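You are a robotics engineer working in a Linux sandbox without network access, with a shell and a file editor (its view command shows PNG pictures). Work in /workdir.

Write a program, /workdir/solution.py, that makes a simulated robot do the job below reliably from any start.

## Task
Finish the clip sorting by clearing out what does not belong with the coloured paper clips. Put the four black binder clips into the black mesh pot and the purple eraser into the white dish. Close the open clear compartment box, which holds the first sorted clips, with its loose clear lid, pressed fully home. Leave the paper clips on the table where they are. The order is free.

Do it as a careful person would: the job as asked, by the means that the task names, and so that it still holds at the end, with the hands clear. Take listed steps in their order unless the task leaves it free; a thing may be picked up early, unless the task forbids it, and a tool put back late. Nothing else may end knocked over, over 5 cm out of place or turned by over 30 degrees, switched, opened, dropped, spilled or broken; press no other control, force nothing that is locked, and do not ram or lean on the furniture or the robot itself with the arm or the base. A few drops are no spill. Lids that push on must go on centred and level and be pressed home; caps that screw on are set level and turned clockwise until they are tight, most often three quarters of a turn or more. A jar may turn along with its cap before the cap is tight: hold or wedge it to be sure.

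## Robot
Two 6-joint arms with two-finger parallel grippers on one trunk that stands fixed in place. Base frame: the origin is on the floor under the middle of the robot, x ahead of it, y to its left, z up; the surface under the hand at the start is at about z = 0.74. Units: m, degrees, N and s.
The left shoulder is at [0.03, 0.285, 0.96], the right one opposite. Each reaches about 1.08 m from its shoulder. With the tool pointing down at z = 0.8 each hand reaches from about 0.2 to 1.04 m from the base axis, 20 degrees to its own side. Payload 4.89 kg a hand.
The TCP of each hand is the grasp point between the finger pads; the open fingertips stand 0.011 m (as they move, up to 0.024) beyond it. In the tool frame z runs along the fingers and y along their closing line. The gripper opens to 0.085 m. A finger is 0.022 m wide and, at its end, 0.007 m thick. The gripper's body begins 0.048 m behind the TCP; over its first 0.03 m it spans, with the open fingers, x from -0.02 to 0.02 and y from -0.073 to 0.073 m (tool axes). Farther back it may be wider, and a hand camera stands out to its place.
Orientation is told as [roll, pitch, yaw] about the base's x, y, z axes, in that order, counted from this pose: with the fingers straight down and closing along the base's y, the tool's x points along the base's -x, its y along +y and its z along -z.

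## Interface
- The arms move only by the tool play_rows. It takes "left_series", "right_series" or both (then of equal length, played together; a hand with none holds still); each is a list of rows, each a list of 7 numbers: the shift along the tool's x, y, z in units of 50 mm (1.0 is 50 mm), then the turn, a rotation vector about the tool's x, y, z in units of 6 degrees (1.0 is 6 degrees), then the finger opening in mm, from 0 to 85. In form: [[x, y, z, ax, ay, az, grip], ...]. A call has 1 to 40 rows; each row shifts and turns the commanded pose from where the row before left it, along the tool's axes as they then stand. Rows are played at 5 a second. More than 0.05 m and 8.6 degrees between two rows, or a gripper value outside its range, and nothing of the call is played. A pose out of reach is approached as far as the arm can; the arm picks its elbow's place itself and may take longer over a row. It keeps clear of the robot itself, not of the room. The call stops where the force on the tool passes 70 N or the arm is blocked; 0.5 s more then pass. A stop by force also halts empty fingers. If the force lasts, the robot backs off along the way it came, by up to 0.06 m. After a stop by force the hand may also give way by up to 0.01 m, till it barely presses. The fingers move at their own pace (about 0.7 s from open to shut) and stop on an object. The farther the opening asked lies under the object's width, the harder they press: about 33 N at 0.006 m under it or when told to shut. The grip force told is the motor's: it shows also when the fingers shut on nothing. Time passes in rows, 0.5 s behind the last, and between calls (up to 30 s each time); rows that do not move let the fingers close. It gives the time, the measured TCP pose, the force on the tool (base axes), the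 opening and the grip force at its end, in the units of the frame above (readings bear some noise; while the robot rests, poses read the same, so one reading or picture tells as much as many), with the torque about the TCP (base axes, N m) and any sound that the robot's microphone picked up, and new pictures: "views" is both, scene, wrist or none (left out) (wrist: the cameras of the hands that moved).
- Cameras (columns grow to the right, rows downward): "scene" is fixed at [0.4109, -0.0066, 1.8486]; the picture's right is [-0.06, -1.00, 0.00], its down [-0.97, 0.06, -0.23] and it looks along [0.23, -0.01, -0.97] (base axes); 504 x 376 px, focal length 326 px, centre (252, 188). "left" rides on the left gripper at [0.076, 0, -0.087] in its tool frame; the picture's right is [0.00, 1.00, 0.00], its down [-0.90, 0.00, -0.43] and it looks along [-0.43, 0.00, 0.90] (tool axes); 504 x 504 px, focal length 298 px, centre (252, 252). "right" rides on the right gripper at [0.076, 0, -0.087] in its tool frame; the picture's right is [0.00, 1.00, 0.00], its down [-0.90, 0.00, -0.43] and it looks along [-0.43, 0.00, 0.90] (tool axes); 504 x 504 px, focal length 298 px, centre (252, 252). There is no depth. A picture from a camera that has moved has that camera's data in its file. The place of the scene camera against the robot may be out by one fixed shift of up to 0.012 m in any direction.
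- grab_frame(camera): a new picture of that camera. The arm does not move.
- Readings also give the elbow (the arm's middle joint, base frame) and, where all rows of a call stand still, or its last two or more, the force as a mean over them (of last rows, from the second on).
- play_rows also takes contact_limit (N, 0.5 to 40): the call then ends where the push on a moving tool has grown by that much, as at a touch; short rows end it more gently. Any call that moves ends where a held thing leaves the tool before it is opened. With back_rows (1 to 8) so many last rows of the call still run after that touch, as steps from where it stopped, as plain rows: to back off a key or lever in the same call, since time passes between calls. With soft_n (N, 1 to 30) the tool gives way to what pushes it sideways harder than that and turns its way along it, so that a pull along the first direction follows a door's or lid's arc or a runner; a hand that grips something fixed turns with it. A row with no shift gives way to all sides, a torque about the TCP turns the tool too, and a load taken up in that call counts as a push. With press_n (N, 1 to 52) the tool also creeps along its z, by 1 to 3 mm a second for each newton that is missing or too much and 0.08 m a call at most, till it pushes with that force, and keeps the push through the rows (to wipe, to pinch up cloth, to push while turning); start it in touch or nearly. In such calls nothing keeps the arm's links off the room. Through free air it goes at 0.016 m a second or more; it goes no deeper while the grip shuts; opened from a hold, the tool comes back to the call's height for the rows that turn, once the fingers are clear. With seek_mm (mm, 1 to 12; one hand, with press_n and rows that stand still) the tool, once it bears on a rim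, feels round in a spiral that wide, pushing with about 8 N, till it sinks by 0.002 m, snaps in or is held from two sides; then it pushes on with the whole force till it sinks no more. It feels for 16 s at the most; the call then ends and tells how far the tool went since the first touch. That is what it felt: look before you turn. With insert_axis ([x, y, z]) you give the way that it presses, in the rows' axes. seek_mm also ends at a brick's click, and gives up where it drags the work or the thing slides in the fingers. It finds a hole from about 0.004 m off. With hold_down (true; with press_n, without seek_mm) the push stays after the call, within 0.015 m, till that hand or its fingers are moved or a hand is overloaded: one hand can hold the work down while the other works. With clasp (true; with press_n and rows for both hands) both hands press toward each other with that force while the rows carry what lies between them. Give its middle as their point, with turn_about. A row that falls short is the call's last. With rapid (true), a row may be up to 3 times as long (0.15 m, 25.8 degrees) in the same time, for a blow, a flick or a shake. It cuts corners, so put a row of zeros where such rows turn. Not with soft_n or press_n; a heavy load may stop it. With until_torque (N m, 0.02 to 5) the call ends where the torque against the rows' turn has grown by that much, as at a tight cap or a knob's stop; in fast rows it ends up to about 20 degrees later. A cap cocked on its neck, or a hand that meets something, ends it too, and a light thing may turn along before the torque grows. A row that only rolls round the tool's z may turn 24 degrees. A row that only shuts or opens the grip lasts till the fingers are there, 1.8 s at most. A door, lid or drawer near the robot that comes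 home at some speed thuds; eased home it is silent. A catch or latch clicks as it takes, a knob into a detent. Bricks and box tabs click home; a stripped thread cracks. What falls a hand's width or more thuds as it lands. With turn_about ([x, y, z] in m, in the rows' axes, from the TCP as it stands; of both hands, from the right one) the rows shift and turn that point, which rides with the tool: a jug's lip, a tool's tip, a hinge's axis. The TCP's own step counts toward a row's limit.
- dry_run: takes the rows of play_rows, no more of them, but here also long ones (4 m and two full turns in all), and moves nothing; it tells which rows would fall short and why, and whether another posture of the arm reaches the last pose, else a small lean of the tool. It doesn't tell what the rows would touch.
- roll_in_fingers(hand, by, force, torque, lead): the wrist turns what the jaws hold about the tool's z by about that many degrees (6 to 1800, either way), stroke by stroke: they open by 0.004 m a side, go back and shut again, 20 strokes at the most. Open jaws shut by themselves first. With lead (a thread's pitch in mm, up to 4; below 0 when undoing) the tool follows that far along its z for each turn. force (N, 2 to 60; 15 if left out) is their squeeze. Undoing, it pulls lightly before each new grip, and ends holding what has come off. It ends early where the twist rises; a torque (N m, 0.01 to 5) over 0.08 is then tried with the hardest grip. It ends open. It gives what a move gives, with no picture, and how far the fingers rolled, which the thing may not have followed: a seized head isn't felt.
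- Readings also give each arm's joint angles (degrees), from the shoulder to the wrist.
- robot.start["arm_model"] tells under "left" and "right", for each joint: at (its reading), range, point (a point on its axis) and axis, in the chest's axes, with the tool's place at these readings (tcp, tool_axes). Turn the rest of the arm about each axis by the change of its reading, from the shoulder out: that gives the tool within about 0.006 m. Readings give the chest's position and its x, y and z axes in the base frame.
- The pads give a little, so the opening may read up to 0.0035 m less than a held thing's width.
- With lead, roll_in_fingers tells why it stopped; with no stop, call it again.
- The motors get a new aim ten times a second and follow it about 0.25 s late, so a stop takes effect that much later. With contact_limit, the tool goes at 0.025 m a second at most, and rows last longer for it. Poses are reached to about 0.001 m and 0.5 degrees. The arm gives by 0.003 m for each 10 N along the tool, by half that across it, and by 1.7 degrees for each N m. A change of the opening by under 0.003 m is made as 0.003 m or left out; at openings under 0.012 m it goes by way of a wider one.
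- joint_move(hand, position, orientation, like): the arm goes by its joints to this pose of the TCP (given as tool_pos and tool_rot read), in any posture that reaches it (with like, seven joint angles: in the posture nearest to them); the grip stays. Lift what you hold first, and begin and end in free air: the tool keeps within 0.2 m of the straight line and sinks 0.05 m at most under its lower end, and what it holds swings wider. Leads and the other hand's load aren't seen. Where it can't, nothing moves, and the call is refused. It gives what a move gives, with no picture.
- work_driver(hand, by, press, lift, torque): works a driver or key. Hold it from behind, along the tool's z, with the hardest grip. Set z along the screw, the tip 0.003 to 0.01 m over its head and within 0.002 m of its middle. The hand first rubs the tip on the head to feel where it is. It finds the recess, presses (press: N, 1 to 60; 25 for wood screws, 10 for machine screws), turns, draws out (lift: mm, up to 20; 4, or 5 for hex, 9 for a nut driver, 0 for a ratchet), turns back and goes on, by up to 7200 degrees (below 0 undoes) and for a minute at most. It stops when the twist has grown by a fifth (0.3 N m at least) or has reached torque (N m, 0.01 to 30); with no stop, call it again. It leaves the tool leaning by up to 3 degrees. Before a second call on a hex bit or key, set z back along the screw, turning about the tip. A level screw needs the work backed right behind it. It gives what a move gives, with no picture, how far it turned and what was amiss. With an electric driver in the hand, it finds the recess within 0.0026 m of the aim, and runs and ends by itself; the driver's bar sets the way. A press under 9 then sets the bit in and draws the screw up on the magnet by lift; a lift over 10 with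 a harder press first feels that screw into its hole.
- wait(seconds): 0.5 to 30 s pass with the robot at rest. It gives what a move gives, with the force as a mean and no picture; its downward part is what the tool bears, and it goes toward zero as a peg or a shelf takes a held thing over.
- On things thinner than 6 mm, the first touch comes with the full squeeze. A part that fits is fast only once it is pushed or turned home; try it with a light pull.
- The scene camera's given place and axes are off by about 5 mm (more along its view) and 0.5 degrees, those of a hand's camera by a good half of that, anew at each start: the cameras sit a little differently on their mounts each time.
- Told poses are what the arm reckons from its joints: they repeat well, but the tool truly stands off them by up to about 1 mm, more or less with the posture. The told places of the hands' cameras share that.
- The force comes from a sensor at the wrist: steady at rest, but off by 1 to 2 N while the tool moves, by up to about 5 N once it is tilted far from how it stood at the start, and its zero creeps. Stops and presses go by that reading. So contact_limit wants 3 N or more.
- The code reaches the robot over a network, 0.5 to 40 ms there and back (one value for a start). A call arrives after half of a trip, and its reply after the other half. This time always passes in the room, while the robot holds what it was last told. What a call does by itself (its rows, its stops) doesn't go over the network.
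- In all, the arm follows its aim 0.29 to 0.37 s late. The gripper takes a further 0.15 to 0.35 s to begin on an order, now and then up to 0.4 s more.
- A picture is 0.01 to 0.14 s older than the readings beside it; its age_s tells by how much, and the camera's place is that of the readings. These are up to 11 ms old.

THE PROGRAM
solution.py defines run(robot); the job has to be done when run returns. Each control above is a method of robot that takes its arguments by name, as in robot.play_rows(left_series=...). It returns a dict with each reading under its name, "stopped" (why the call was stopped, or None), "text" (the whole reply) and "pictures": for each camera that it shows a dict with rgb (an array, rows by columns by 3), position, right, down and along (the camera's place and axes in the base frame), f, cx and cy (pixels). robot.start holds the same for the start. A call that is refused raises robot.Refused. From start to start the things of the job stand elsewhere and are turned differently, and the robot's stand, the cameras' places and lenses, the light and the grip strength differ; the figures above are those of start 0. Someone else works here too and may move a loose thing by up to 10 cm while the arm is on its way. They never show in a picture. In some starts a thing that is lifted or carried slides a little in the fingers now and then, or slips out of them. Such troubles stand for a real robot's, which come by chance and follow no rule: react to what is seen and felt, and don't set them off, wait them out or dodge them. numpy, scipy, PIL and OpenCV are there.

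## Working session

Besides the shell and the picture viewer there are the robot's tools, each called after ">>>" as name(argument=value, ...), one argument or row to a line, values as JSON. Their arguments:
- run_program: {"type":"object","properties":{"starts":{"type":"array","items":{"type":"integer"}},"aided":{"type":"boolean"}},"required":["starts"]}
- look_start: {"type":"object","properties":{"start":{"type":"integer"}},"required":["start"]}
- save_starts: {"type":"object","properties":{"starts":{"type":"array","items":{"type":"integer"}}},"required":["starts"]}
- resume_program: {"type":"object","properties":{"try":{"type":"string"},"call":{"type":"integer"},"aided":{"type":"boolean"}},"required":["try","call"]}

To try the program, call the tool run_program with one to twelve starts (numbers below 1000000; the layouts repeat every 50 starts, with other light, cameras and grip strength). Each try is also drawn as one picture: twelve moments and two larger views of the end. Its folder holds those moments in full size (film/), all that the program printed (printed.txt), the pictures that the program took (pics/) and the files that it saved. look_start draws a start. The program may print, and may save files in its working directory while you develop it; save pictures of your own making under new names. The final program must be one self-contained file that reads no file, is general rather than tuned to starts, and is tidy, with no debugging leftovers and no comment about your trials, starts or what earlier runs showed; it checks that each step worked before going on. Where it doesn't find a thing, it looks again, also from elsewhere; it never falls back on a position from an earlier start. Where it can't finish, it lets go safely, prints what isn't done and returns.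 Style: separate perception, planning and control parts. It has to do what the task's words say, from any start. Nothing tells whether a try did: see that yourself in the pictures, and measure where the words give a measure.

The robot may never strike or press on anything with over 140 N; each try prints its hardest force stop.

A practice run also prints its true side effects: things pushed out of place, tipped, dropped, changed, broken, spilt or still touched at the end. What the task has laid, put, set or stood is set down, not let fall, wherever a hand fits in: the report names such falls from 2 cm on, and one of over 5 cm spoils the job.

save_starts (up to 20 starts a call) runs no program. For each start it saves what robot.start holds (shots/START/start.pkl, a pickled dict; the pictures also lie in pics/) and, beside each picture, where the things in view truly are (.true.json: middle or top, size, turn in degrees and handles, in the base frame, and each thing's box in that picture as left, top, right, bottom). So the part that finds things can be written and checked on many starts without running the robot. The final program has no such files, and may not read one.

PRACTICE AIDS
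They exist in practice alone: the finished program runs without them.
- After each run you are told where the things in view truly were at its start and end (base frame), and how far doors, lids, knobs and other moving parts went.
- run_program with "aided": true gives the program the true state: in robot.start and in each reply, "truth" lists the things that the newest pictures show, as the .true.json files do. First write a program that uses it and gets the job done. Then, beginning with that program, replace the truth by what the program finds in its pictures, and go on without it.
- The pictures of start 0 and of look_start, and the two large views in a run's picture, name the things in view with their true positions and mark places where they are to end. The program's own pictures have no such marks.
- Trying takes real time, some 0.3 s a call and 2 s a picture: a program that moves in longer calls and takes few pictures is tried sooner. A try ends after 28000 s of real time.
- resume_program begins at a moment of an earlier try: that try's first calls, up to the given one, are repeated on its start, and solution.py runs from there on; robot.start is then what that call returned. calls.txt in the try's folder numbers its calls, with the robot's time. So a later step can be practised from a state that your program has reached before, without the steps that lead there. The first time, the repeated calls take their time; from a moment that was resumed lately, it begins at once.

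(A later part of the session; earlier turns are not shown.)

>>> run_program(
  starts=[0,3,6,7,9,12],
)

```text
start 0: the program ran to its end; ended at 33 s after 36 calls; force stops 0; side effects: none; picture: runs/008_start0/film.png
truly, at the start (base frame, m): compartment box middle [0.49, 0.103, 0.75], turned -90.0 degrees; binder clip middle [0.849, -0.104, 0.748], turned -92.0 degrees; pen pot middle [0.61, -0.233, 0.789], turned 86.0 degrees; binder clip middle [0.769, -0.009, 0.748], turned -139.0 degrees; binder clip middle [0.81, 0.26, 0.748], turned -178.0 degrees; binder clip middle [0.662, 0.024, 0.748], turned -162.0 degrees; eraser middle [1.001, 0.213, 0.746], turned -164.0 degrees; weighing dish middle [0.994, -0.27, 0.752], turned -13.0 degrees; tare key middle [0.718, -0.325, 0.757], slid to -0.0 (shut 0.0, open 0.002); power key middle [0.718, -0.245, 0.757], slid to -0.0 (shut 0.0, open 0.002); counting scale middle [0.76, -0.285, 0.751], turned -90.0 degrees; paper clip middle [0.503, 0.13, 0.743], turned -90.0 degrees; paper clip middle [0.477, 0.131, 0.743], turned -90.0 degrees; paper clip middle [0.503, 0.069, 0.743], turned -90.0 degrees; paper clip middle [0.477, 0.069, 0.743], turned -90.0 degrees; pick-up magnet middle [0.75, -0.51, 0.77], turned -90.0 degrees
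truly, at the end (base frame, m): compartment box middle [0.49, 0.103, 0.75], turned -90.0 degrees; binder clip middle [0.849, -0.104, 0.748], turned -92.0 degrees; pen pot middle [0.61, -0.233, 0.789], turned 86.0 degrees; binder clip middle [0.769, -0.009, 0.748], turned -139.0 degrees; binder clip middle [0.81, 0.26, 0.748], turned -178.0 degrees; binder clip middle [0.662, 0.024, 0.748], turned -162.0 degrees; eraser middle [1.001, 0.213, 0.746], turned -164.0 degrees; weighing dish middle [0.994, -0.27, 0.752], turned -13.0 degrees
truly, parts that move: tare key slides from 0 (shut) to 2 (open) mm: -0 at the start, -0 to -0 on the way, -0 at the end; power key slides from 0 (shut) to 2 (open) mm: -0 at the start, -0 to -0 on the way, -0 at the end
left go [0.42 0.2  1.12] err [ 0.   0.1 -0.7] [0.  0.1 0. ] F [-0.3, -0.1, 0.1] w 0.0853 t 1.3  []
right go [ 0.42 -0.2   1.12] err [-0.1  0.3 -0.4] [-0.1  0.2 -0.1] F [-0.4, -0.4, 0.2] w 0.0853 t 3.4  []
left go [0.42 0.12 1.08] err [-0.9  0.1  0.4] [ 0.2 -0.1 -0. ] F [-0.5, 0.0, -0.1] w 0.0853 t 4.5  []
left go [0.62 0.12 1.08] err [1.3 0.2 0.6] [ 0.  -0.2  0. ] F [-0.8, -0.2, 0.2] w 0.0853 t 6.3  []
left go [0.8  0.12 1.08] err [-0.5 -0.1  0.3] [ 0.  -0.1  0. ] F [0.2, -0.3, -0.2] w 0.0853 t 7.8  []
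left go [0.86 0.12 1.08] err [ 0.3 -0.6  1. ] [-0.3  0.4 -0. ] F [0.4, -1.2, -0.2] w 0.0853 t 9.0  []
left go [0.8  0.2  1.26] err [-0.2  0.   0.2] [ 0.17  0.2  -0.1 ] F [0.4, -0.7, -0.7] w 0.0853 t 10.8  []
left go [0.7  0.33 1.3 ] err [ 0.1 -0.3 -0.1] [-0.03 -0.1   0.39] F [0.2, -1.3, -0.9] w 0.0853 t 13.3  []
left go [0.66 0.2  1.3 ] err [-0.8  0.5 -0.4] [-0.12 -0.1  -0.1 ] F [-0.1, -0.6, -0.1] w 0.0853 t 15.7  []
left go [0.55 0.33 1.3 ] err [0.3 0.4 0.3] [ 0.05  0.   -0.3 ] F [0.2, -1.2, -0.6] w 0.0853 t 17.4  []
left go [0.36 0.36 1.2 ] err [-0.3 -1.  -0.3] [-0.1  0.3 -0. ] F [-0.1, 0.3, 0.0] w 0.0853 t 19.1  []
right go [ 0.42 -0.12  1.08] err [0.  0.5 0. ] [-0.2  0.   0. ] F [0.9, 0.0, 0.0] w 0.0853 t 20.2  []
right go [ 0.62 -0.12  1.08] err [ 0.8 -0.5  0.5] [ 0.  -0.1  0. ] F [0.3, -0.4, 0.0] w 0.0853 t 22.0  []
right go [ 0.8  -0.12  1.08] err [-0.9 -0.3  0.5] [ 0.  -0.1  0. ] F [-0.3, 0.6, 0.1] w 0.0853 t 23.5  []
right go [ 0.86 -0.12  1.08] err [ 0.4 -0.1  0.7] [0.2 0.1 0. ] F [0.3, 0.2, 1.4] w 0.0853 t 24.7  []
right go [ 0.8  -0.2   1.26] err [-0.3  0.1 -1.3] [0.2 0.3 0. ] F [0.6, 0.4, 0.3] w 0.0853 t 26.4  []
right go [ 0.7  -0.33  1.3 ] err [-0.6 -0.2  1.1] [-0.27  0.1   0.2 ] F [0.2, -0.2, 0.1] w 0.0853 t 28.0  []
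right go [ 0.66 -0.2   1.3 ] err [0.7 1.4 0. ] [ 0.01  0.   -0.49] F [0.4, -0.2, 0.2] w 0.0853 t 29.5  []
right go [ 0.55 -0.33  1.3 ] err [-0.1 -1.1  0.8] [ 0.22 -0.1   0.1 ] F [0.7, 0.0, 0.1] w 0.0853 t 31.2  []
right go [ 0.36 -0.36  1.2 ] err [ 0.6 -0.6  0.5] [-0.4 -0.1  0.2] F [0.1, -0.1, 0.5] w 0.0853 t 32.9  []

start 3: the program ran to its end; ended at 33 s after 36 calls; force stops 0; side effects: none; picture: runs/008_start3/film.png
truly, at the start (base frame, m): compartment box middle [0.49, 0.103, 0.75], turned -90.0 degrees; binder clip middle [0.888, -0.13, 0.748], turned 175.0 degrees; pen pot middle [0.599, -0.269, 0.789], turned 65.0 degrees; binder clip middle [0.811, 0.005, 0.748], turned 0.0 degrees; binder clip middle [0.868, 0.246, 0.748], turned -46.0 degrees; binder clip middle [0.68, 0.058, 0.748], turned 16.0 degrees; eraser middle [0.987, 0.199, 0.746], turned 142.0 degrees; weighing dish middle [0.796, -0.115, 0.752], turned -123.0 degrees; power key middle [0.718, -0.245, 0.757], slid to -0.0 (shut 0.0, open 0.002); tare key middle [0.718, -0.325, 0.757], slid to -0.0 (shut 0.0, open 0.002); box lid middle [0.54, -0.06, 0.743], turned -90.0 degrees; counting scale middle [0.76, -0.285, 0.751], turned -90.0 degrees; paper clip middle [0.503, 0.13, 0.743], turned -90.0 degrees; paper clip middle [0.477, 0.131, 0.743], turned -90.0 degrees; paper clip middle [0.503, 0.069, 0.743], turned -90.0 degrees; paper clip middle [0.477, 0.069, 0.743], turned -90.0 degrees
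truly, at the end (base frame, m): compartment box middle [0.49, 0.103, 0.75], turned -90.0 degrees; binder clip middle [0.888, -0.13, 0.748], turned 175.0 degrees; pen pot middle [0.599, -0.269, 0.789], turned 65.0 degrees; binder clip middle [0.811, 0.005, 0.748], turned 0.0 degrees; binder clip middle [0.868, 0.246, 0.748], turned -46.0 degrees; binder clip middle [0.68, 0.058, 0.748], turned 16.0 degrees; eraser middle [0.987, 0.199, 0.746], turned 142.0 degrees; weighing dish middle [0.796, -0.115, 0.752], turned -123.0 degrees
truly, parts that move: power key slides from 0 (shut) to 2 (open) mm: -0 at the start, -0 to -0 on the way, -0 at the end; tare key slides from 0 (shut) to 2 (open) mm: -0 at the start, -0 to -0 on the way, -0 at the end; blue-edged board turns from 4 (shut) to -50 (open) degrees: 0 at the start, 0 to 0 on the way, 0 at the end
left go [0.42 0.2  1.12] err [-0.4  0.4  0.7] [0.1 0.  0. ] F [-0.1, 0.2, 0.5] w 0.0853 t 1.7  []
right go [ 0.42 -0.2   1.12] err [0.3 0.7 0. ] [-0.   0.2 -0. ] F [-0.5, 0.2, -0.4] w 0.0853 t 3.2  []
left go [0.42 0.12 1.08] err [-0.3 -0.1 -0.4] [ 0.2 -0.1 -0.1] F [-0.2, -0.1, 0.7] w 0.0853 t 4.5  []
left go [0.62 0.12 1.08] err [ 0.6 -0.1  0.3] [ 0.  -0.2 -0.1] F [-0.4, -0.8, 0.2] w 0.0853 t 6.2  []
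left go [0.8  0.12 1.08] err [-0.1  0.5  1.2] [0.  0.2 0. ] F [-0.7, -0.5, 0.4] w 0.0853 t 7.7  []
left go [0.86 0.12 1.08] err [-0.5  0.6  0. ] [-0.12  0.    0.29] F [0.2, 0.1, 0.8] w 0.0853 t 9.0  []
left go [0.8  0.2  1.26] err [0.3 0.  0.1] [ 0.02  0.1  -0.29] F [0.0, -0.5, 0.4] w 0.0853 t 10.8  []
left go [0.7  0.33 1.3 ] err [-0.5  0.  -0.8] [-0.4  0.1 -0. ] F [0.7, 0.2, 0.5] w 0.0853 t 12.4  []
left go [0.66 0.2  1.3 ] err [ 0.3 -0.4 -0.1] [0.4 0.2 0. ] F [-0.1, 0.0, 0.7] w 0.0853 t 13.9  []
left go [0.55 0.33 1.3 ] err [ 0.  -0.9  0.1] [-0.18  0.    0.1 ] F [0.2, 0.1, 0.6] w 0.0853 t 15.6  []
left go [0.36 0.36 1.2 ] err [-0.5 -0.3  1.1] [ 0.2 -0.1 -0. ] F [-0.3, 0.0, -0.2] w 0.0853 t 17.3  []
right go [ 0.42 -0.12  1.08] err [-0.1  0.  -0.2] [-0.2  0.   0.1] F [-0.2, -0.3, -0.5] w 0.0853 t 18.4  []
right go [ 0.62 -0.12  1.08] err [ 0.3 -0.3 -0.5] [-0.  -0.1  0.1] F [-0.7, 0.1, 0.1] w 0.0853 t 20.1  []
right go [ 0.8  -0.12  1.08] err [-0.4 -0.6  1.1] [-0.  -0.1  0.1] F [-0.2, 0.4, -0.6] w 0.0853 t 21.6  []
right go [ 0.86 -0.12  1.08] err [-0.7 -0.6  0.1] [ 0.17  0.1  -0.48] F [-0.3, -0.6, -0.3] w 0.0853 t 23.0  []
right go [ 0.8  -0.2   1.26] err [ 0.4  0.3 -0.1] [0.15 0.2  0.19] F [0.5, -0.3, -1.1] w 0.0853 t 24.7  []
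right go [ 0.7  -0.33  1.3 ] err [0.2 0.6 0.3] [-0.42 -0.   -0.1 ] F [-0.1, -0.4, -0.1] w 0.0853 t 27.2  []
right go [ 0.66 -0.2   1.3 ] err [ 0.  -0.8  0.5] [ 0.16  0.2  -0.2 ] F [-0.1, -0.6, -0.6] w 0.0853 t 29.6  []
right go [ 0.55 -0.33  1.3 ] err [ 0.5 -0.4  0.4] [ 0.45 -0.3   0.29] F [0.3, -0.3, -0.3] w 0.0853 t 31.1  []
right go [ 0.36 -0.36  1.2 ] err [-0.4 -0.4  0.4] [-0.4  0.3 -0.1] F [-0.9, 0.2, -0.2] w 0.0853 t 32.9  []

start 6: the program ran to its end; ended at 30 s after 36 calls; force stops 0; side effects: none; picture: runs/008_start6/film.png
truly, at the start (base frame, m): compartment box middle [0.34, 0.053, 0.75], turned -90.0 degrees; binder clip middle [0.727, -0.156, 0.748], turned 111.0 degrees; pen pot middle [0.58, -0.18, 0.789], turned 142.0 degrees; binder clip middle [0.65, -0.06, 0.748], turned -60.0 degrees; binder clip middle [0.655, 0.152, 0.748], turned 122.0 degrees; binder clip middle [0.556, -0.018, 0.748], turned 36.0 degrees; eraser middle [0.791, 0.188, 0.746], turned -38.0 degrees; weighing dish middle [0.92, -0.192, 0.752], turned -108.0 degrees; short cardboard screen middle [0.888, -0.546, 0.935], turned -90.0 degrees; tare key middle [0.568, -0.375, 0.757], slid to -0.0 (shut 0.0, open 0.002); counting scale middle [0.61, -0.335, 0.751], turned -90.0 degrees; power key middle [0.568, -0.295, 0.757], slid to -0.0 (shut 0.0, open 0.002); outer white lead middle [0.718, 0.355, 0.743]; paper clip middle [0.746, 0.045, 0.741], turned -116.0 degrees; paper clip middle [0.763, 0.056, 0.743], turned -149.0 degrees; inner white lead middle [0.708, 0.377, 0.743]
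truly, at the end (base frame, m): compartment box middle [0.34, 0.053, 0.75], turned -90.0 degrees; binder clip middle [0.727, -0.156, 0.748], turned 111.0 degrees; pen pot middle [0.58, -0.18, 0.789], turned 142.0 degrees; binder clip middle [0.65, -0.06, 0.748], turned -60.0 degrees; binder clip middle [0.655, 0.152, 0.748], turned 122.0 degrees; binder clip middle [0.556, -0.018, 0.748], turned 36.0 degrees; eraser middle [0.791, 0.188, 0.746], turned -38.0 degrees; weighing dish middle [0.92, -0.192, 0.752], turned -108.0 degrees
truly, parts that move: tare key slides from 0 (shut) to 2 (open) mm: -0 at the start, -0 to -0 on the way, -0 at the end; power key slides from 0 (shut) to 2 (open) mm: -0 at the start, -0 to -0 on the way, -0 at the end; blue-edged board turns from 4 (shut) to -50 (open) degrees: 0 at the start, 0 to 0 on the way, 0 at the end
left go [0.42 0.2  1.12] err [-0.7  0.8 -0.6] [0.  0.2 0. ] F [0.4, -0.1, 0.3] w 0.0853 t 1.6  []
right go [ 0.42 -0.2   1.12] err [-0.4  0.2 -0.4] [-0.2  0.2 -0. ] F [0.3, -0.1, -0.1] w 0.0853 t 3.6  []
left go [0.42 0.12 1.08] err [-0.7 -0.5  1. ] [0.3 0.  0. ] F [-0.4, 0.1, -0.3] w 0.0853 t 4.6  []
left go [0.62 0.12 1.08] err [ 1.   0.4 -0.9] [-0.3 -0.3  0. ] F [-0.6, 0.0, -0.1] w 0.0853 t 6.2  []
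left go [0.8  0.12 1.08] err [-1.  0.  2.] [-0.1  0.1 -0. ] F [-0.3, -0.5, -0.3] w 0.0853 t 7.6  []
left go [0.86 0.12 1.08] err [-0.3  0.5 -0.5] [ 0.17  0.   -0.1 ] F [-0.6, 0.7, 0.2] w 0.0853 t 8.8  []
left go [0.8  0.2  1.26] err [ 0.5 -0.4 -0.5] [ 0.07  0.1  -0.1 ] F [0.5, 0.7, -0.2] w 0.0853 t 10.4  []
left go [0.7  0.33 1.3 ] err [-1.2  0.  -0.6] [-0.4  0.4 -0. ] F [-0.3, 0.5, -0.2] w 0.0853 t 11.8  []
left go [0.66 0.2  1.3 ] err [ 0.8  0.1 -0.1] [ 0.2 -0.3 -0. ] F [0.1, 0.2, -0.6] w 0.0853 t 13.2  []
left go [0.55 0.33 1.3 ] err [-0.9 -0.1 -0.7] [-0.1 -0.2  0. ] F [0.9, -0.1, -0.5] w 0.0853 t 14.6  []
left go [0.36 0.36 1.2 ] err [ 1.2 -0.5  1.6] [0.1 0.2 0.1] F [-0.4, 0.1, 0.0] w 0.0853 t 17.1  []
right go [ 0.42 -0.12  1.08] err [ 0.   0.  -0.5] [-0.3  0.   0. ] F [-0.6, -0.5, -0.2] w 0.0853 t 18.0  []
right go [ 0.62 -0.12  1.08] err [0.3 0.2 0.8] [ 0.5 -0.2  0.1] F [-0.9, -0.1, -0.4] w 0.0853 t 19.6  []
right go [ 0.8  -0.12  1.08] err [-0.7 -0.4  0.4] [0.  0.1 0.1] F [-0.8, 0.0, 0.3] w 0.0853 t 21.0  []
right go [ 0.86 -0.12  1.08] err [ 0.   0.  -0.8] [-0.37  0.    0.1 ] F [-0.4, -0.2, -0.7] w 0.0853 t 22.2  []
right go [ 0.8  -0.2   1.26] err [ 0.4 -0.6 -0.3] [ 0.17  0.1  -0.1 ] F [-0.9, 0.3, -0.4] w 0.0853 t 23.8  []
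right go [ 0.7  -0.33  1.3 ] err [-0.3  0.  -0.1] [0.3 0.1 0. ] F [-0.2, 0.6, 0.0] w 0.0853 t 25.2  []
right go [ 0.66 -0.2   1.3 ] err [-0.1  1.3  0.1] [-0.4 -0.2  0. ] F [-0.3, -0.2, -0.3] w 0.0853 t 26.6  []
right go [ 0.55 -0.33  1.3 ] err [-0.5 -0.5 -0.2] [0.1 0.3 0. ] F [-0.5, -0.3, -0.4] w 0.0853 t 28.0  []
right go [ 0.36 -0.36  1.2 ] err [ 0.1  0.6 -0.7] [ 0.3 -0.2 -0. ] F [0.2, 0.0, -0.4] w 0.0853 t 29.6  []

start 7: the program ran to its end; ended at 30 s after 36 calls; force stops 0; side effects: none; picture: runs/008_start7/film.png
truly, at the start (base frame, m): compartment box middle [0.44, 0.103, 0.75], turned -90.0 degrees; binder clip middle [0.826, -0.116, 0.748], turned 76.0 degrees; pen pot middle [0.532, -0.344, 0.789], turned -12.0 degrees; binder clip middle [0.75, -0.01, 0.748], turned -60.0 degrees; binder clip middle [0.778, 0.22, 0.748], turned 6.0 degrees; binder clip middle [0.668, 0.019, 0.748], turned 86.0 degrees; eraser middle [0.928, 0.18, 0.746], turned 155.0 degrees; weighing dish middle [0.954, -0.203, 0.752], turned -134.0 degrees; paper clip middle [0.453, 0.131, 0.743], turned -90.0 degrees; paper clip middle [0.427, 0.131, 0.743], turned -90.0 degrees; power key middle [0.668, -0.245, 0.757], slid to -0.0 (shut 0.0, open 0.002); paper clip middle [0.453, 0.069, 0.743], turned -90.0 degrees; tare key middle [0.668, -0.325, 0.757], slid to -0.0 (shut 0.0, open 0.002); paper clip middle [0.427, 0.069, 0.743], turned -90.0 degrees; box lid middle [0.49, -0.06, 0.743], turned -90.0 degrees; counting scale middle [0.71, -0.285, 0.751], turned -90.0 degrees
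truly, at the end (base frame, m): compartment box middle [0.44, 0.103, 0.75], turned -90.0 degrees; binder clip middle [0.826, -0.116, 0.748], turned 76.0 degrees; pen pot middle [0.532, -0.344, 0.789], turned -12.0 degrees; binder clip middle [0.75, -0.01, 0.748], turned -60.0 degrees; binder clip middle [0.778, 0.22, 0.748], turned 6.0 degrees; binder clip middle [0.668, 0.019, 0.748], turned 86.0 degrees; eraser middle [0.928, 0.18, 0.746], turned 155.0 degrees; weighing dish middle [0.954, -0.203, 0.752], turned -134.0 degrees
truly, parts that move: power key slides from 0 (shut) to 2 (open) mm: -0 at the start, -0 to -0 on the way, -0 at the end; tare key slides from 0 (shut) to 2 (open) mm: -0 at the start, -0 to -0 on the way, -0 at the end; blue-edged board turns from 4 (shut) to -50 (open) degrees: 0 at the start, 0 to 0 on the way, 0 at the end
left go [0.42 0.2  1.12] err [-0.1  0.3 -0.1] [0.1 0.1 0. ] F [0.1, 0.1, 0.1] w 0.0852 t 1.3  []
right go [ 0.42 -0.2   1.12] err [0.1 0.3 0.2] [-0.1  0.1 -0. ] F [-0.2, 0.2, 0.2] w 0.0852 t 2.6  []
left go [0.42 0.12 1.08] err [-0.7 -0.9 -0.4] [ 0.2 -0.1 -0. ] F [-0.1, 0.7, 0.5] w 0.0852 t 3.6  []
left go [0.62 0.12 1.08] err [1.1 0.9 0.4] [ 0.  -0.2 -0.1] F [-0.3, 0.6, 0.6] w 0.0852 t 5.3  []
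left go [0.8  0.12 1.08] err [-1.4 -0.3  1.4] [-0.4  0.2 -0.1] F [-0.4, -0.1, 0.5] w 0.0852 t 6.8  []
left go [0.86 0.12 1.08] err [-0.2  0.3  0.5] [ 0.07 -0.1  -0.1 ] F [-0.1, -0.2, 0.0] w 0.0852 t 8.0  []
left go [0.8  0.2  1.26] err [-0.2 -0.4 -1.5] [0.1  0.4  0.39] F [0.5, -0.6, -0.5] w 0.0852 t 9.7  []
left go [0.7  0.33 1.3 ] err [0.  0.4 1.1] [ 0.07 -0.3  -0.2 ] F [0.7, 0.1, -0.2] w 0.0852 t 11.5  []
left go [0.66 0.2  1.3 ] err [ 0.3 -0.3  0.5] [ 0.17 -0.2  -0.2 ] F [0.2, 0.2, -0.1] w 0.0852 t 13.0  []
left go [0.55 0.33 1.3 ] err [-0.6  0.2 -1. ] [-0.15  0.4   0.29] F [0.2, -0.4, -0.2] w 0.0852 t 14.5  []
left go [0.36 0.36 1.2 ] err [-0.4 -0.3  0.7] [-0.1 -0.1 -0.1] F [0.6, -0.6, 0.5] w 0.0852 t 16.4  []
right go [ 0.42 -0.12  1.08] err [-0.2  0.4  0.5] [-0.1  0.   0. ] F [0.0, 0.1, -0.2] w 0.0852 t 17.6  []
right go [ 0.62 -0.12  1.08] err [ 0.4 -0.7 -0.2] [ 0.  -0.1  0. ] F [-0.5, 0.3, -0.2] w 0.0852 t 19.3  []
right go [ 0.8  -0.12  1.08] err [-0.7 -0.3  0.7] [ 0.  -0.1  0. ] F [0.0, 0.7, 0.4] w 0.0852 t 20.8  []
right go [ 0.86 -0.12  1.08] err [0.4 0.1 0.6] [0.  0.2 0. ] F [0.3, -0.1, -0.2] w 0.0852 t 22.2  []
right go [ 0.8  -0.2   1.26] err [-0.4 -0.9 -0.8] [0.2 0.1 0. ] F [0.3, 0.2, 0.0] w 0.0852 t 24.0  []
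right go [ 0.7  -0.33  1.3 ] err [-0.3  1.   0.3] [-0.08  0.1   0.1 ] F [0.2, -0.1, 0.0] w 0.0852 t 25.5  []
right go [ 0.66 -0.2   1.3 ] err [ 0.6  0.2 -0.1] [-0.12 -0.   -0.1 ] F [-0.1, 0.0, 0.4] w 0.0852 t 26.8  []
right go [ 0.55 -0.33  1.3 ] err [-0.9  0.  -0.3] [ 0.18  0.1  -0.1 ] F [0.4, 0.0, 0.1] w 0.0852 t 28.5  []
right go [ 0.36 -0.36  1.2 ] err [-0.3  0.9  1.2] [0. 0. 0.] F [-0.1, 0.2, 0.6] w 0.0852 t 30.3  []

start 9: the program ran to its end; ended at 29 s after 36 calls; force stops 0; side effects: none; picture: runs/008_start9/film.png
truly, at the start (base frame, m): compartment box middle [0.54, 0.153, 0.75], turned -90.0 degrees; binder clip middle [0.957, -0.03, 0.748], turned -69.0 degrees; pen pot middle [0.557, -0.179, 0.789], turned -143.0 degrees; binder clip middle [0.801, 0.028, 0.748], turned -66.0 degrees; binder clip middle [0.901, 0.238, 0.748], turned 167.0 degrees; binder clip middle [0.752, 0.099, 0.748], turned 44.0 degrees; eraser middle [0.81, 0.313, 0.746], turned 175.0 degrees; weighing dish middle [1.068, -0.168, 0.752], turned -74.0 degrees; paper clip middle [0.527, 0.181, 0.743], turned -90.0 degrees; paper clip middle [0.553, 0.181, 0.743], turned -90.0 degrees; box lid middle [0.59, -0.01, 0.743], turned -90.0 degrees; paper clip middle [0.527, 0.119, 0.743], turned -90.0 degrees; paper clip middle [0.553, 0.119, 0.743], turned -90.0 degrees; power key middle [0.768, -0.195, 0.757], slid to -0.0 (shut 0.0, open 0.002); tare key middle [0.768, -0.275, 0.757], slid to -0.0 (shut 0.0, open 0.002); counting scale middle [0.81, -0.235, 0.751], turned -90.0 degrees
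truly, at the end (base frame, m): compartment box middle [0.54, 0.153, 0.75], turned -90.0 degrees; binder clip middle [0.957, -0.03, 0.748], turned -69.0 degrees; pen pot middle [0.557, -0.179, 0.789], turned -143.0 degrees; binder clip middle [0.801, 0.028, 0.748], turned -66.0 degrees; binder clip middle [0.901, 0.238, 0.748], turned 167.0 degrees; binder clip middle [0.752, 0.099, 0.748], turned 44.0 degrees; eraser middle [0.81, 0.313, 0.746], turned 175.0 degrees; weighing dish middle [1.068, -0.168, 0.752], turned -74.0 degrees
truly, parts that move: power key slides from 0 (shut) to 2 (open) mm: -0 at the start, -0 to -0 on the way, -0 at the end; tare key slides from 0 (shut) to 2 (open) mm: -0 at the start, -0 to -0 on the way, -0 at the end
left go [0.42 0.2  1.12] err [ 0.1  0.3 -0.1] [0.1 0.1 0. ] F [0.3, -0.5, 0.3] w 0.0853 t 1.3  []
right go [ 0.42 -0.2   1.12] err [ 0.2 -0.4  0.2] [0.1 0.1 0. ] F [0.1, 0.2, 0.3] w 0.0853 t 2.7  []
left go [0.42 0.12 1.08] err [-0.8 -0.3  0.4] [ 0.2 -0.1 -0. ] F [0.5, -0.4, 0.5] w 0.0853 t 3.7  []
left go [0.62 0.12 1.08] err [ 0.3  0.3 -0.1] [-0.2 -0.1 -0.1] F [0.7, -0.2, 1.4] w 0.0853 t 5.4  []
left go [0.8  0.12 1.08] err [ 0.4 -0.1  0.9] [-0.2 -0.1 -0.1] F [0.0, -0.9, 0.7] w 0.0853 t 6.8  []
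left go [0.86 0.12 1.08] err [-0.7  0.5  0.9] [-0.03  0.1  -0.1 ] F [-1.7, -0.5, -0.6] w 0.0853 t 7.9  []
left go [0.8  0.2  1.26] err [-1.  -1.2  0.1] [0.18 0.2  0.29] F [-0.8, 0.3, -0.2] w 0.0853 t 9.5  []
left go [0.7  0.33 1.3 ] err [ 0.5  0.4 -0.4] [-0.15  0.4  -0.3 ] F [0.1, -0.3, -0.4] w 0.0853 t 10.9  []
left go [0.66 0.2  1.3 ] err [ 0.5 -0.4 -0.1] [ 0.43 -0.1   0.2 ] F [-0.7, 0.3, -0.3] w 0.0853 t 12.4  []
left go [0.55 0.33 1.3 ] err [-0.1  0.6  0. ] [-0.28 -0.1   0.1 ] F [-0.5, 0.0, 0.1] w 0.0853 t 14.0  []
left go [0.36 0.36 1.2 ] err [-0.6 -0.4  0.8] [0.1 0.2 0. ] F [0.0, -0.3, -0.1] w 0.0853 t 15.6  []
right go [ 0.42 -0.12  1.08] err [-0.3 -0.2  0.3] [-0.2 -0.1  0. ] F [-0.3, 0.1, -0.2] w 0.0853 t 16.6  []
right go [ 0.62 -0.12  1.08] err [0.9 0.1 0.7] [ 0.  -0.2  0. ] F [0.3, 0.2, -0.5] w 0.0853 t 18.3  []
right go [ 0.8  -0.12  1.08] err [-0.1  0.3  1.3] [0.4 0.2 0. ] F [0.4, 0.3, -0.1] w 0.0853 t 19.7  []
right go [ 0.86 -0.12  1.08] err [-0.9 -0.3 -0.2] [-0.27  0.    0.1 ] F [0.6, -0.6, 0.3] w 0.0853 t 20.8  []
right go [ 0.8  -0.2   1.26] err [ 0.4 -0.1 -0.6] [0.1 0.1 0. ] F [0.4, 0.1, 0.4] w 0.0853 t 22.4  []
right go [ 0.7  -0.33  1.3 ] err [-0.5  0.2  0.4] [0.02 0.3  0.1 ] F [0.4, 0.2, -0.2] w 0.0853 t 24.0  []
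right go [ 0.66 -0.2   1.3 ] err [0.6 0.3 0.2] [ 0.1 -0.1 -0. ] F [0.4, -0.4, -0.1] w 0.0853 t 25.5  []
right go [ 0.55 -0.33  1.3 ] err [-0.4 -0.1 -0.2] [ 0.3 -0.1 -0. ] F [0.2, 0.3, 0.1] w 0.0853 t 27.1  []
right go [ 0.36 -0.36  1.2 ] err [-0.5 -0.1  0.8] [-0.4  0.2 -0.1] F [0.8, -0.3, 0.1] w 0.0853 t 28.7  []

start 12: the program ran to its end; ended at 29 s after 36 calls; force stops 0; side effects: none; picture: runs/008_start12/film.png
truly, at the start (base frame, m): compartment box middle [0.34, 0.053, 0.75], turned -90.0 degrees; binder clip middle [0.762, -0.111, 0.748], turned -83.0 degrees; pen pot middle [0.522, -0.183, 0.789], turned -103.0 degrees; binder clip middle [0.672, -0.055, 0.748], turned -121.0 degrees; binder clip middle [0.677, 0.197, 0.748], turned 30.0 degrees; binder clip middle [0.416, -0.03, 0.748], turned 87.0 degrees; eraser middle [0.605, 0.116, 0.746], turned 133.0 degrees; weighing dish middle [0.921, -0.088, 0.752], turned -134.0 degrees; outer white lead middle [0.718, 0.355, 0.743]; inner white lead middle [0.708, 0.377, 0.743]; power key middle [0.568, -0.295, 0.757], slid to -0.0 (shut 0.0, open 0.002); tare key middle [0.568, -0.375, 0.757], slid to -0.0 (shut 0.0, open 0.002); counting scale middle [0.61, -0.335, 0.751], turned -90.0 degrees; blue-edged board middle [0.987, 0.275, 0.948], turned to 0.0 degrees (shut 4.0, open -50.0); paper clip middle [0.763, 0.056, 0.743], turned -149.0 degrees; paper clip middle [0.746, 0.045, 0.741], turned -116.0 degrees
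truly, at the end (base frame, m): compartment box middle [0.34, 0.053, 0.75], turned -90.0 degrees; binder clip middle [0.762, -0.111, 0.748], turned -83.0 degrees; pen pot middle [0.522, -0.183, 0.789], turned -103.0 degrees; binder clip middle [0.672, -0.055, 0.748], turned -121.0 degrees; binder clip middle [0.677, 0.197, 0.748], turned 30.0 degrees; binder clip middle [0.416, -0.03, 0.748], turned 87.0 degrees; eraser middle [0.605, 0.116, 0.746], turned 133.0 degrees; weighing dish middle [0.921, -0.088, 0.752], turned -134.0 degrees
truly, parts that move: power key slides from 0 (shut) to 2 (open) mm: -0 at the start, -0 to -0 on the way, -0 at the end; tare key slides from 0 (shut) to 2 (open) mm: -0 at the start, -0 to -0 on the way, -0 at the end; blue-edged board turns from 4 (shut) to -50 (open) degrees: 0 at the start, 0 to 0 on the way, 0 at the end
left go [0.42 0.2  1.12] err [-0.4 -0.1  0. ] [0.1 0.1 0. ] F [0.6, -0.3, -0.4] w 0.0852 t 1.6  []
right go [ 0.42 -0.2   1.12] err [-0.1  0.2 -0.5] [-0.1  0.1 -0. ] F [-0.1, 0.0, -0.1] w 0.0852 t 3.1  []
left go [0.42 0.12 1.08] err [-0.1  0.5 -0.7] [ 0.2 -0.1 -0. ] F [0.3, 0.2, -0.1] w 0.0852 t 4.1  []
left go [0.62 0.12 1.08] err [ 0.9 -0.3  1.7] [-0.2  0.1 -0. ] F [0.2, -0.4, 0.4] w 0.0852 t 5.8  []
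left go [0.8  0.12 1.08] err [-0.7  0.2  0.9] [-0.2  0.1 -0. ] F [0.8, -0.1, 0.0] w 0.0852 t 7.2  []
left go [0.86 0.12 1.08] err [-0.4  0.3  0. ] [ 0.27 -0.3  -0.1 ] F [0.6, -0.1, 0.0] w 0.0852 t 8.3  []
left go [0.8  0.2  1.26] err [-0.4  0.1 -1.4] [0.  0.2 0. ] F [1.2, 0.4, -0.5] w 0.0852 t 10.0  []
left go [0.7  0.33 1.3 ] err [-0.2 -0.1 -0.6] [-0.12  0.4  -0.1 ] F [1.6, 0.0, -0.9] w 0.0852 t 11.5  []
left go [0.66 0.2  1.3 ] err [ 0.5 -0.1  0.4] [ 0.28 -0.2  -0.1 ] F [1.0, 0.4, 0.3] w 0.0852 t 12.9  []
left go [0.55 0.33 1.3 ] err [-1.4  0.2 -0.7] [-0.35  0.    0.3 ] F [1.0, -0.1, -0.6] w 0.0852 t 14.4  []
left go [0.36 0.36 1.2 ] err [ 0.6 -0.5  0.2] [0.2 0.2 0.2] F [0.5, 0.1, 0.4] w 0.0852 t 16.1  []
right go [ 0.42 -0.12  1.08] err [-0.7 -0.1 -0.1] [-0.3 -0.1  0. ] F [-0.1, -0.2, 0.2] w 0.0852 t 17.1  []
right go [ 0.62 -0.12  1.08] err [ 0.6 -0.3  1. ] [0.2 0.2 0. ] F [0.1, -0.3, 0.1] w 0.0852 t 19.0  []
right go [ 0.8  -0.12  1.08] err [-0.5  0.7 -0.2] [ 0.1 -0.1 -0. ] F [0.0, 0.4, 0.1] w 0.0852 t 20.5  []
right go [ 0.86 -0.12  1.08] err [-0.4 -0.8  0.4] [ 0.1 -0.3 -0. ] F [0.7, 0.2, -0.4] w 0.0852 t 21.7  []
right go [ 0.8  -0.2   1.26] err [-0.3  0.2 -1.4] [-0.07  0.2   0.1 ] F [0.6, -0.1, 0.3] w 0.0852 t 23.4  []
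right go [ 0.7  -0.33  1.3 ] err [-0.2  0.5  0.4] [0.32 0.3  0.1 ] F [0.4, 0.4, 0.1] w 0.0852 t 24.9  []
right go [ 0.66 -0.2   1.3 ] err [ 0.3  0.5 -1.1] [-0.37  0.    0.2 ] F [0.5, 0.0, 0.4] w 0.0852 t 26.3  []
right go [ 0.55 -0.33  1.3 ] err [-0.5  0.1  0.6] [ 0.15 -0.3  -0.3 ] F [0.4, 0.1, -0.1] w 0.0852 t 27.8  []
right go [ 0.36 -0.36  1.2 ] err [-0.9  0.4 -0.5] [-0.   0.3 -0.2] F [-0.2, 0.1, 0.2] w 0.0852 t 29.5  []
```

```bash
cd /workdir; ls; ls src dev; cat src/a_head.py src/b_models.py
```

```text
dev
pics
runs
shots
solution.py
src
start0
view
dev:
common.py
lib0.py
med.py
mont.py
screens.py
simplan.py
tab.py

src:
a_head.py
b_models.py
d_plan.py
"""Clip sorting: lid onto the box, binder clips into the pot, eraser into the dish.

The parts are: models (shapes of the things and of the hand), perception (pictures
to poses), planning (poses to grasps and paths), control (paths to robot calls) and
the job, which ties them together and checks every step.
Lengths are in metres and angles in radians, in the robot's base frame.
"""
from dataclasses import dataclass, field
from functools import cached_property
from itertools import product

import cv2
import numpy as np
from scipy import ndimage, optimize
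from scipy.spatial import ConvexHull
from scipy.spatial.transform import Rotation

# ======================================================================== models

TABLE = 0.74
UP = np.array([0.0, 0.0, 1.0])
FULL_OPENING = 0.085
CAMERA_IN_TOOL = np.array([0.076, 0.0, -0.087])


def unit(v):
    return v / np.linalg.norm(v, axis=-1, keepdims=True)


def turn(rotvec):
    return Rotation.from_rotvec(rotvec).as_matrix()


def yawed(angle):
    return turn(np.multiply.outer(angle, UP))


def angle_between(a, b):
    return Rotation.from_matrix(a.T @ b).magnitude()


@dataclass
class Pose:
    """A place and the axes there, as the columns of rot."""
    pos: np.ndarray
    rot: np.ndarray

    def apply(self, points):
        return np.asarray(points) @ self.rot.T + self.pos

    def __matmul__(self, other):
        return Pose(self.apply(other.pos), self.rot @ other.rot)

    def inverse(self):
        return Pose(-self.rot.T @ self.pos, self.rot.T)

    def shifted(self, shift):
        return Pose(self.pos + shift, self.rot)

    def raised(self, height):
        return self.shifted(height * UP)


def cuboid(xs, ys, zs):
    return np.array(list(product(xs, ys, zs)))


def circle(radius, z, count=48):
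    a = np.linspace(0, 2 * np.pi, count, endpoint=False)
    return np.column_stack([radius * np.cos(a), radius * np.sin(a), np.full(count, z)])


def polyline(corners, spacing=0.002):
    """Evenly spaced points along the straight lines between the corners."""
    corners = np.asarray(corners, float)
    return np.vstack([np.linspace(a, b, int(np.linalg.norm(b - a) / spacing) + 2)
                      for a, b in zip(corners, corners[1:])])


@dataclass
class Grip:
    """Where a thing can be pinched, in its own frame."""
    point: tuple
    axis: tuple
    width: float
    cost: float = 0.0


@dataclass(eq=False)
class Shape:
    """A kind of thing, in its own frame."""
    name: str
    body: np.ndarray                                # corners of its solid part
    posts: list                                     # (point, radius): upright cylinders that cover it
    rests: list = field(default_factory=lambda: [np.eye(3)])   # the ways it can lie, likeliest first
    grips: list = field(default_factory=list)
    wire: np.ndarray = field(default_factory=lambda: np.empty((0, 3)))

    @cached_property
    def points(self):
        return np.vstack([self.body, self.wire])

    def lying(self, xy, yaw, rest=0, floor=TABLE):
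        rot = yawed(yaw) @ self.rests[rest]
        return Pose(np.array([*xy, floor - (self.points @ rot[2]).min()]), rot)


POT_RADIUS, POT_INNER_RADIUS, POT_HEIGHT = 0.040, 0.037, 0.098
DISH_RADIUS, DISH_HEIGHT, DISH_FLOOR = 0.0385, 0.025, 0.003
BOX_LENGTH, BOX_WIDTH, BOX_HEIGHT = 0.093, 0.055, 0.021
LID_LENGTH, LID_WIDTH, LID_HEIGHT = 0.097, 0.059, 0.006

CLIP = Shape(
    "binder clip",
    body=np.vstack([cuboid([-0.010], [-0.016, 0.016], [-0.008, 0.008]),
                    cuboid([0.012], [-0.016, 0.016], [-0.001, 0.001])]),
    wire=polyline([(0.016, -0.005, 0.001), (0.039, -0.006, 0.001), (0.042, 0, 0.001),
                   (0.039, 0.006, 0.001), (0.016, 0.005, 0.001)]),
    posts=[((0, -0.006, 0), 0.013), ((0, 0.006, 0), 0.013), ((0.033, 0, 0), 0.009)],
    rests=[turn([0, 0.14, 0]), turn([0, -np.pi / 2, 0]), turn([np.pi / 2, 0, 0])],
    grips=[Grip((0, 0, 0), (0, 1, 0), 0.032), Grip((0.032, 0, 0), (0, 1, 0), 0.014, cost=4.0),
           Grip((-0.004, 0, 0), (0, 0, 1), 0.016)])
ERASER = Shape(
    "eraser",
    body=cuboid([-0.031, 0.031], [-0.011, 0.011], [-0.006, 0.006]),
    posts=[((x, 0, 0), 0.014) for x in (-0.02, 0, 0.02)],
    rests=[np.eye(3), turn([np.pi / 2, 0, 0])],
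    grips=[Grip((0, 0, 0), (0, 1, 0), 0.022), Grip((0, 0, 0), (0, 0, 1), 0.012),
           Grip((-0.01, 0, 0), (0, 1, 0), 0.022, cost=0.4), Grip((0.01, 0, 0), (0, 1, 0), 0.022, cost=0.4),
           Grip((0, 0, 0), (1, 0, 0), 0.062, cost=1.0)])
POT = Shape("pot", np.vstack([circle(POT_RADIUS, 0), circle(POT_RADIUS, POT_HEIGHT)]),
            posts=[((0, 0, 0), POT_RADIUS)])
DISH = Shape("dish", np.vstack([circle(0.025, 0), circle(DISH_RADIUS, DISH_HEIGHT)]),
             posts=[((0, 0, 0), DISH_RADIUS)])
BOX = Shape("box", cuboid([-BOX_LENGTH / 2, BOX_LENGTH / 2], [-BOX_WIDTH / 2, BOX_WIDTH / 2], [0, BOX_HEIGHT]),
            posts=[((x, y, 0), 0.018) for x in (-0.032, 0, 0.032) for y in (-0.013, 0.013)])
LID = Shape("lid", cuboid([-LID_LENGTH / 2, LID_LENGTH / 2], [-LID_WIDTH / 2, LID_WIDTH / 2], [0, LID_HEIGHT]),
            posts=BOX.posts,
            grips=[Grip((x, 0, LID_HEIGHT / 2), (0, 1, 0), LID_WIDTH, cost=100 * abs(x)) for x in (0, -0.02, 0.02)])


@dataclass(eq=False)
class Thing:
    shape: Shape
    pose: Pose
    score: float = 0.0

    @property
    def xy(self):
        return self.pose.pos[:2]

    @property
    def points(self):
        return self.pose.apply(self.shape.points)

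    def distance(self, other):
        return np.linalg.norm(self.xy - other.xy)

    def posts(self):
        """Rows of x, y, radius and top."""
        top = self.points[:, 2].max()
        return [[*self.pose.apply(point)[:2], radius, top] for point, radius in self.shape.posts]


def tip_reach(opening):
    """How far the fingertips stand beyond the TCP: they swing on links as they close."""
    return np.sqrt(0.0575 ** 2 - (opening / 2 - 0.0056) ** 2) - 0.033


def finger_balls(opening):
    """Rows of x, y, z and radius that cover the fingers' ends, in the tool frame."""
    half, tip = opening / 2, tip_reach(opening)
    pads = [(x, half + 0.004, tip - back, 0.004) for x in (-0.007, 0.007) for back in (0.004, 0.018, 0.032)]
    one = np.array(pads + [(0, half + 0.007, tip - back, 0.007) for back in (0.012, 0.026)])
    return np.vstack([one, one * [1, -1, 1, 1]])


def hand_balls(opening):
    """Rows of x, y, z and radius that cover the rest of the hand and its camera."""
    half, tip = opening / 2, tip_reach(opening)
    knuckle, crank = np.array([half + 0.016, tip - 0.052]), np.array([0.05 + half / 5, -0.07])
    one = np.array([(0, *point, 0.015) for point in np.linspace(knuckle, crank, 3)])
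    middle = [(0, 0, -0.07, 0.028), (0, 0, -0.1, 0.04), (0, 0, -0.14, 0.04), (0, 0, -0.19, 0.045),
              (0.078, 0, -0.102, 0.03), (0.055, 0, -0.13, 0.03)]
    return np.vstack([one, one * [1, -1, 1, 1], middle])
```

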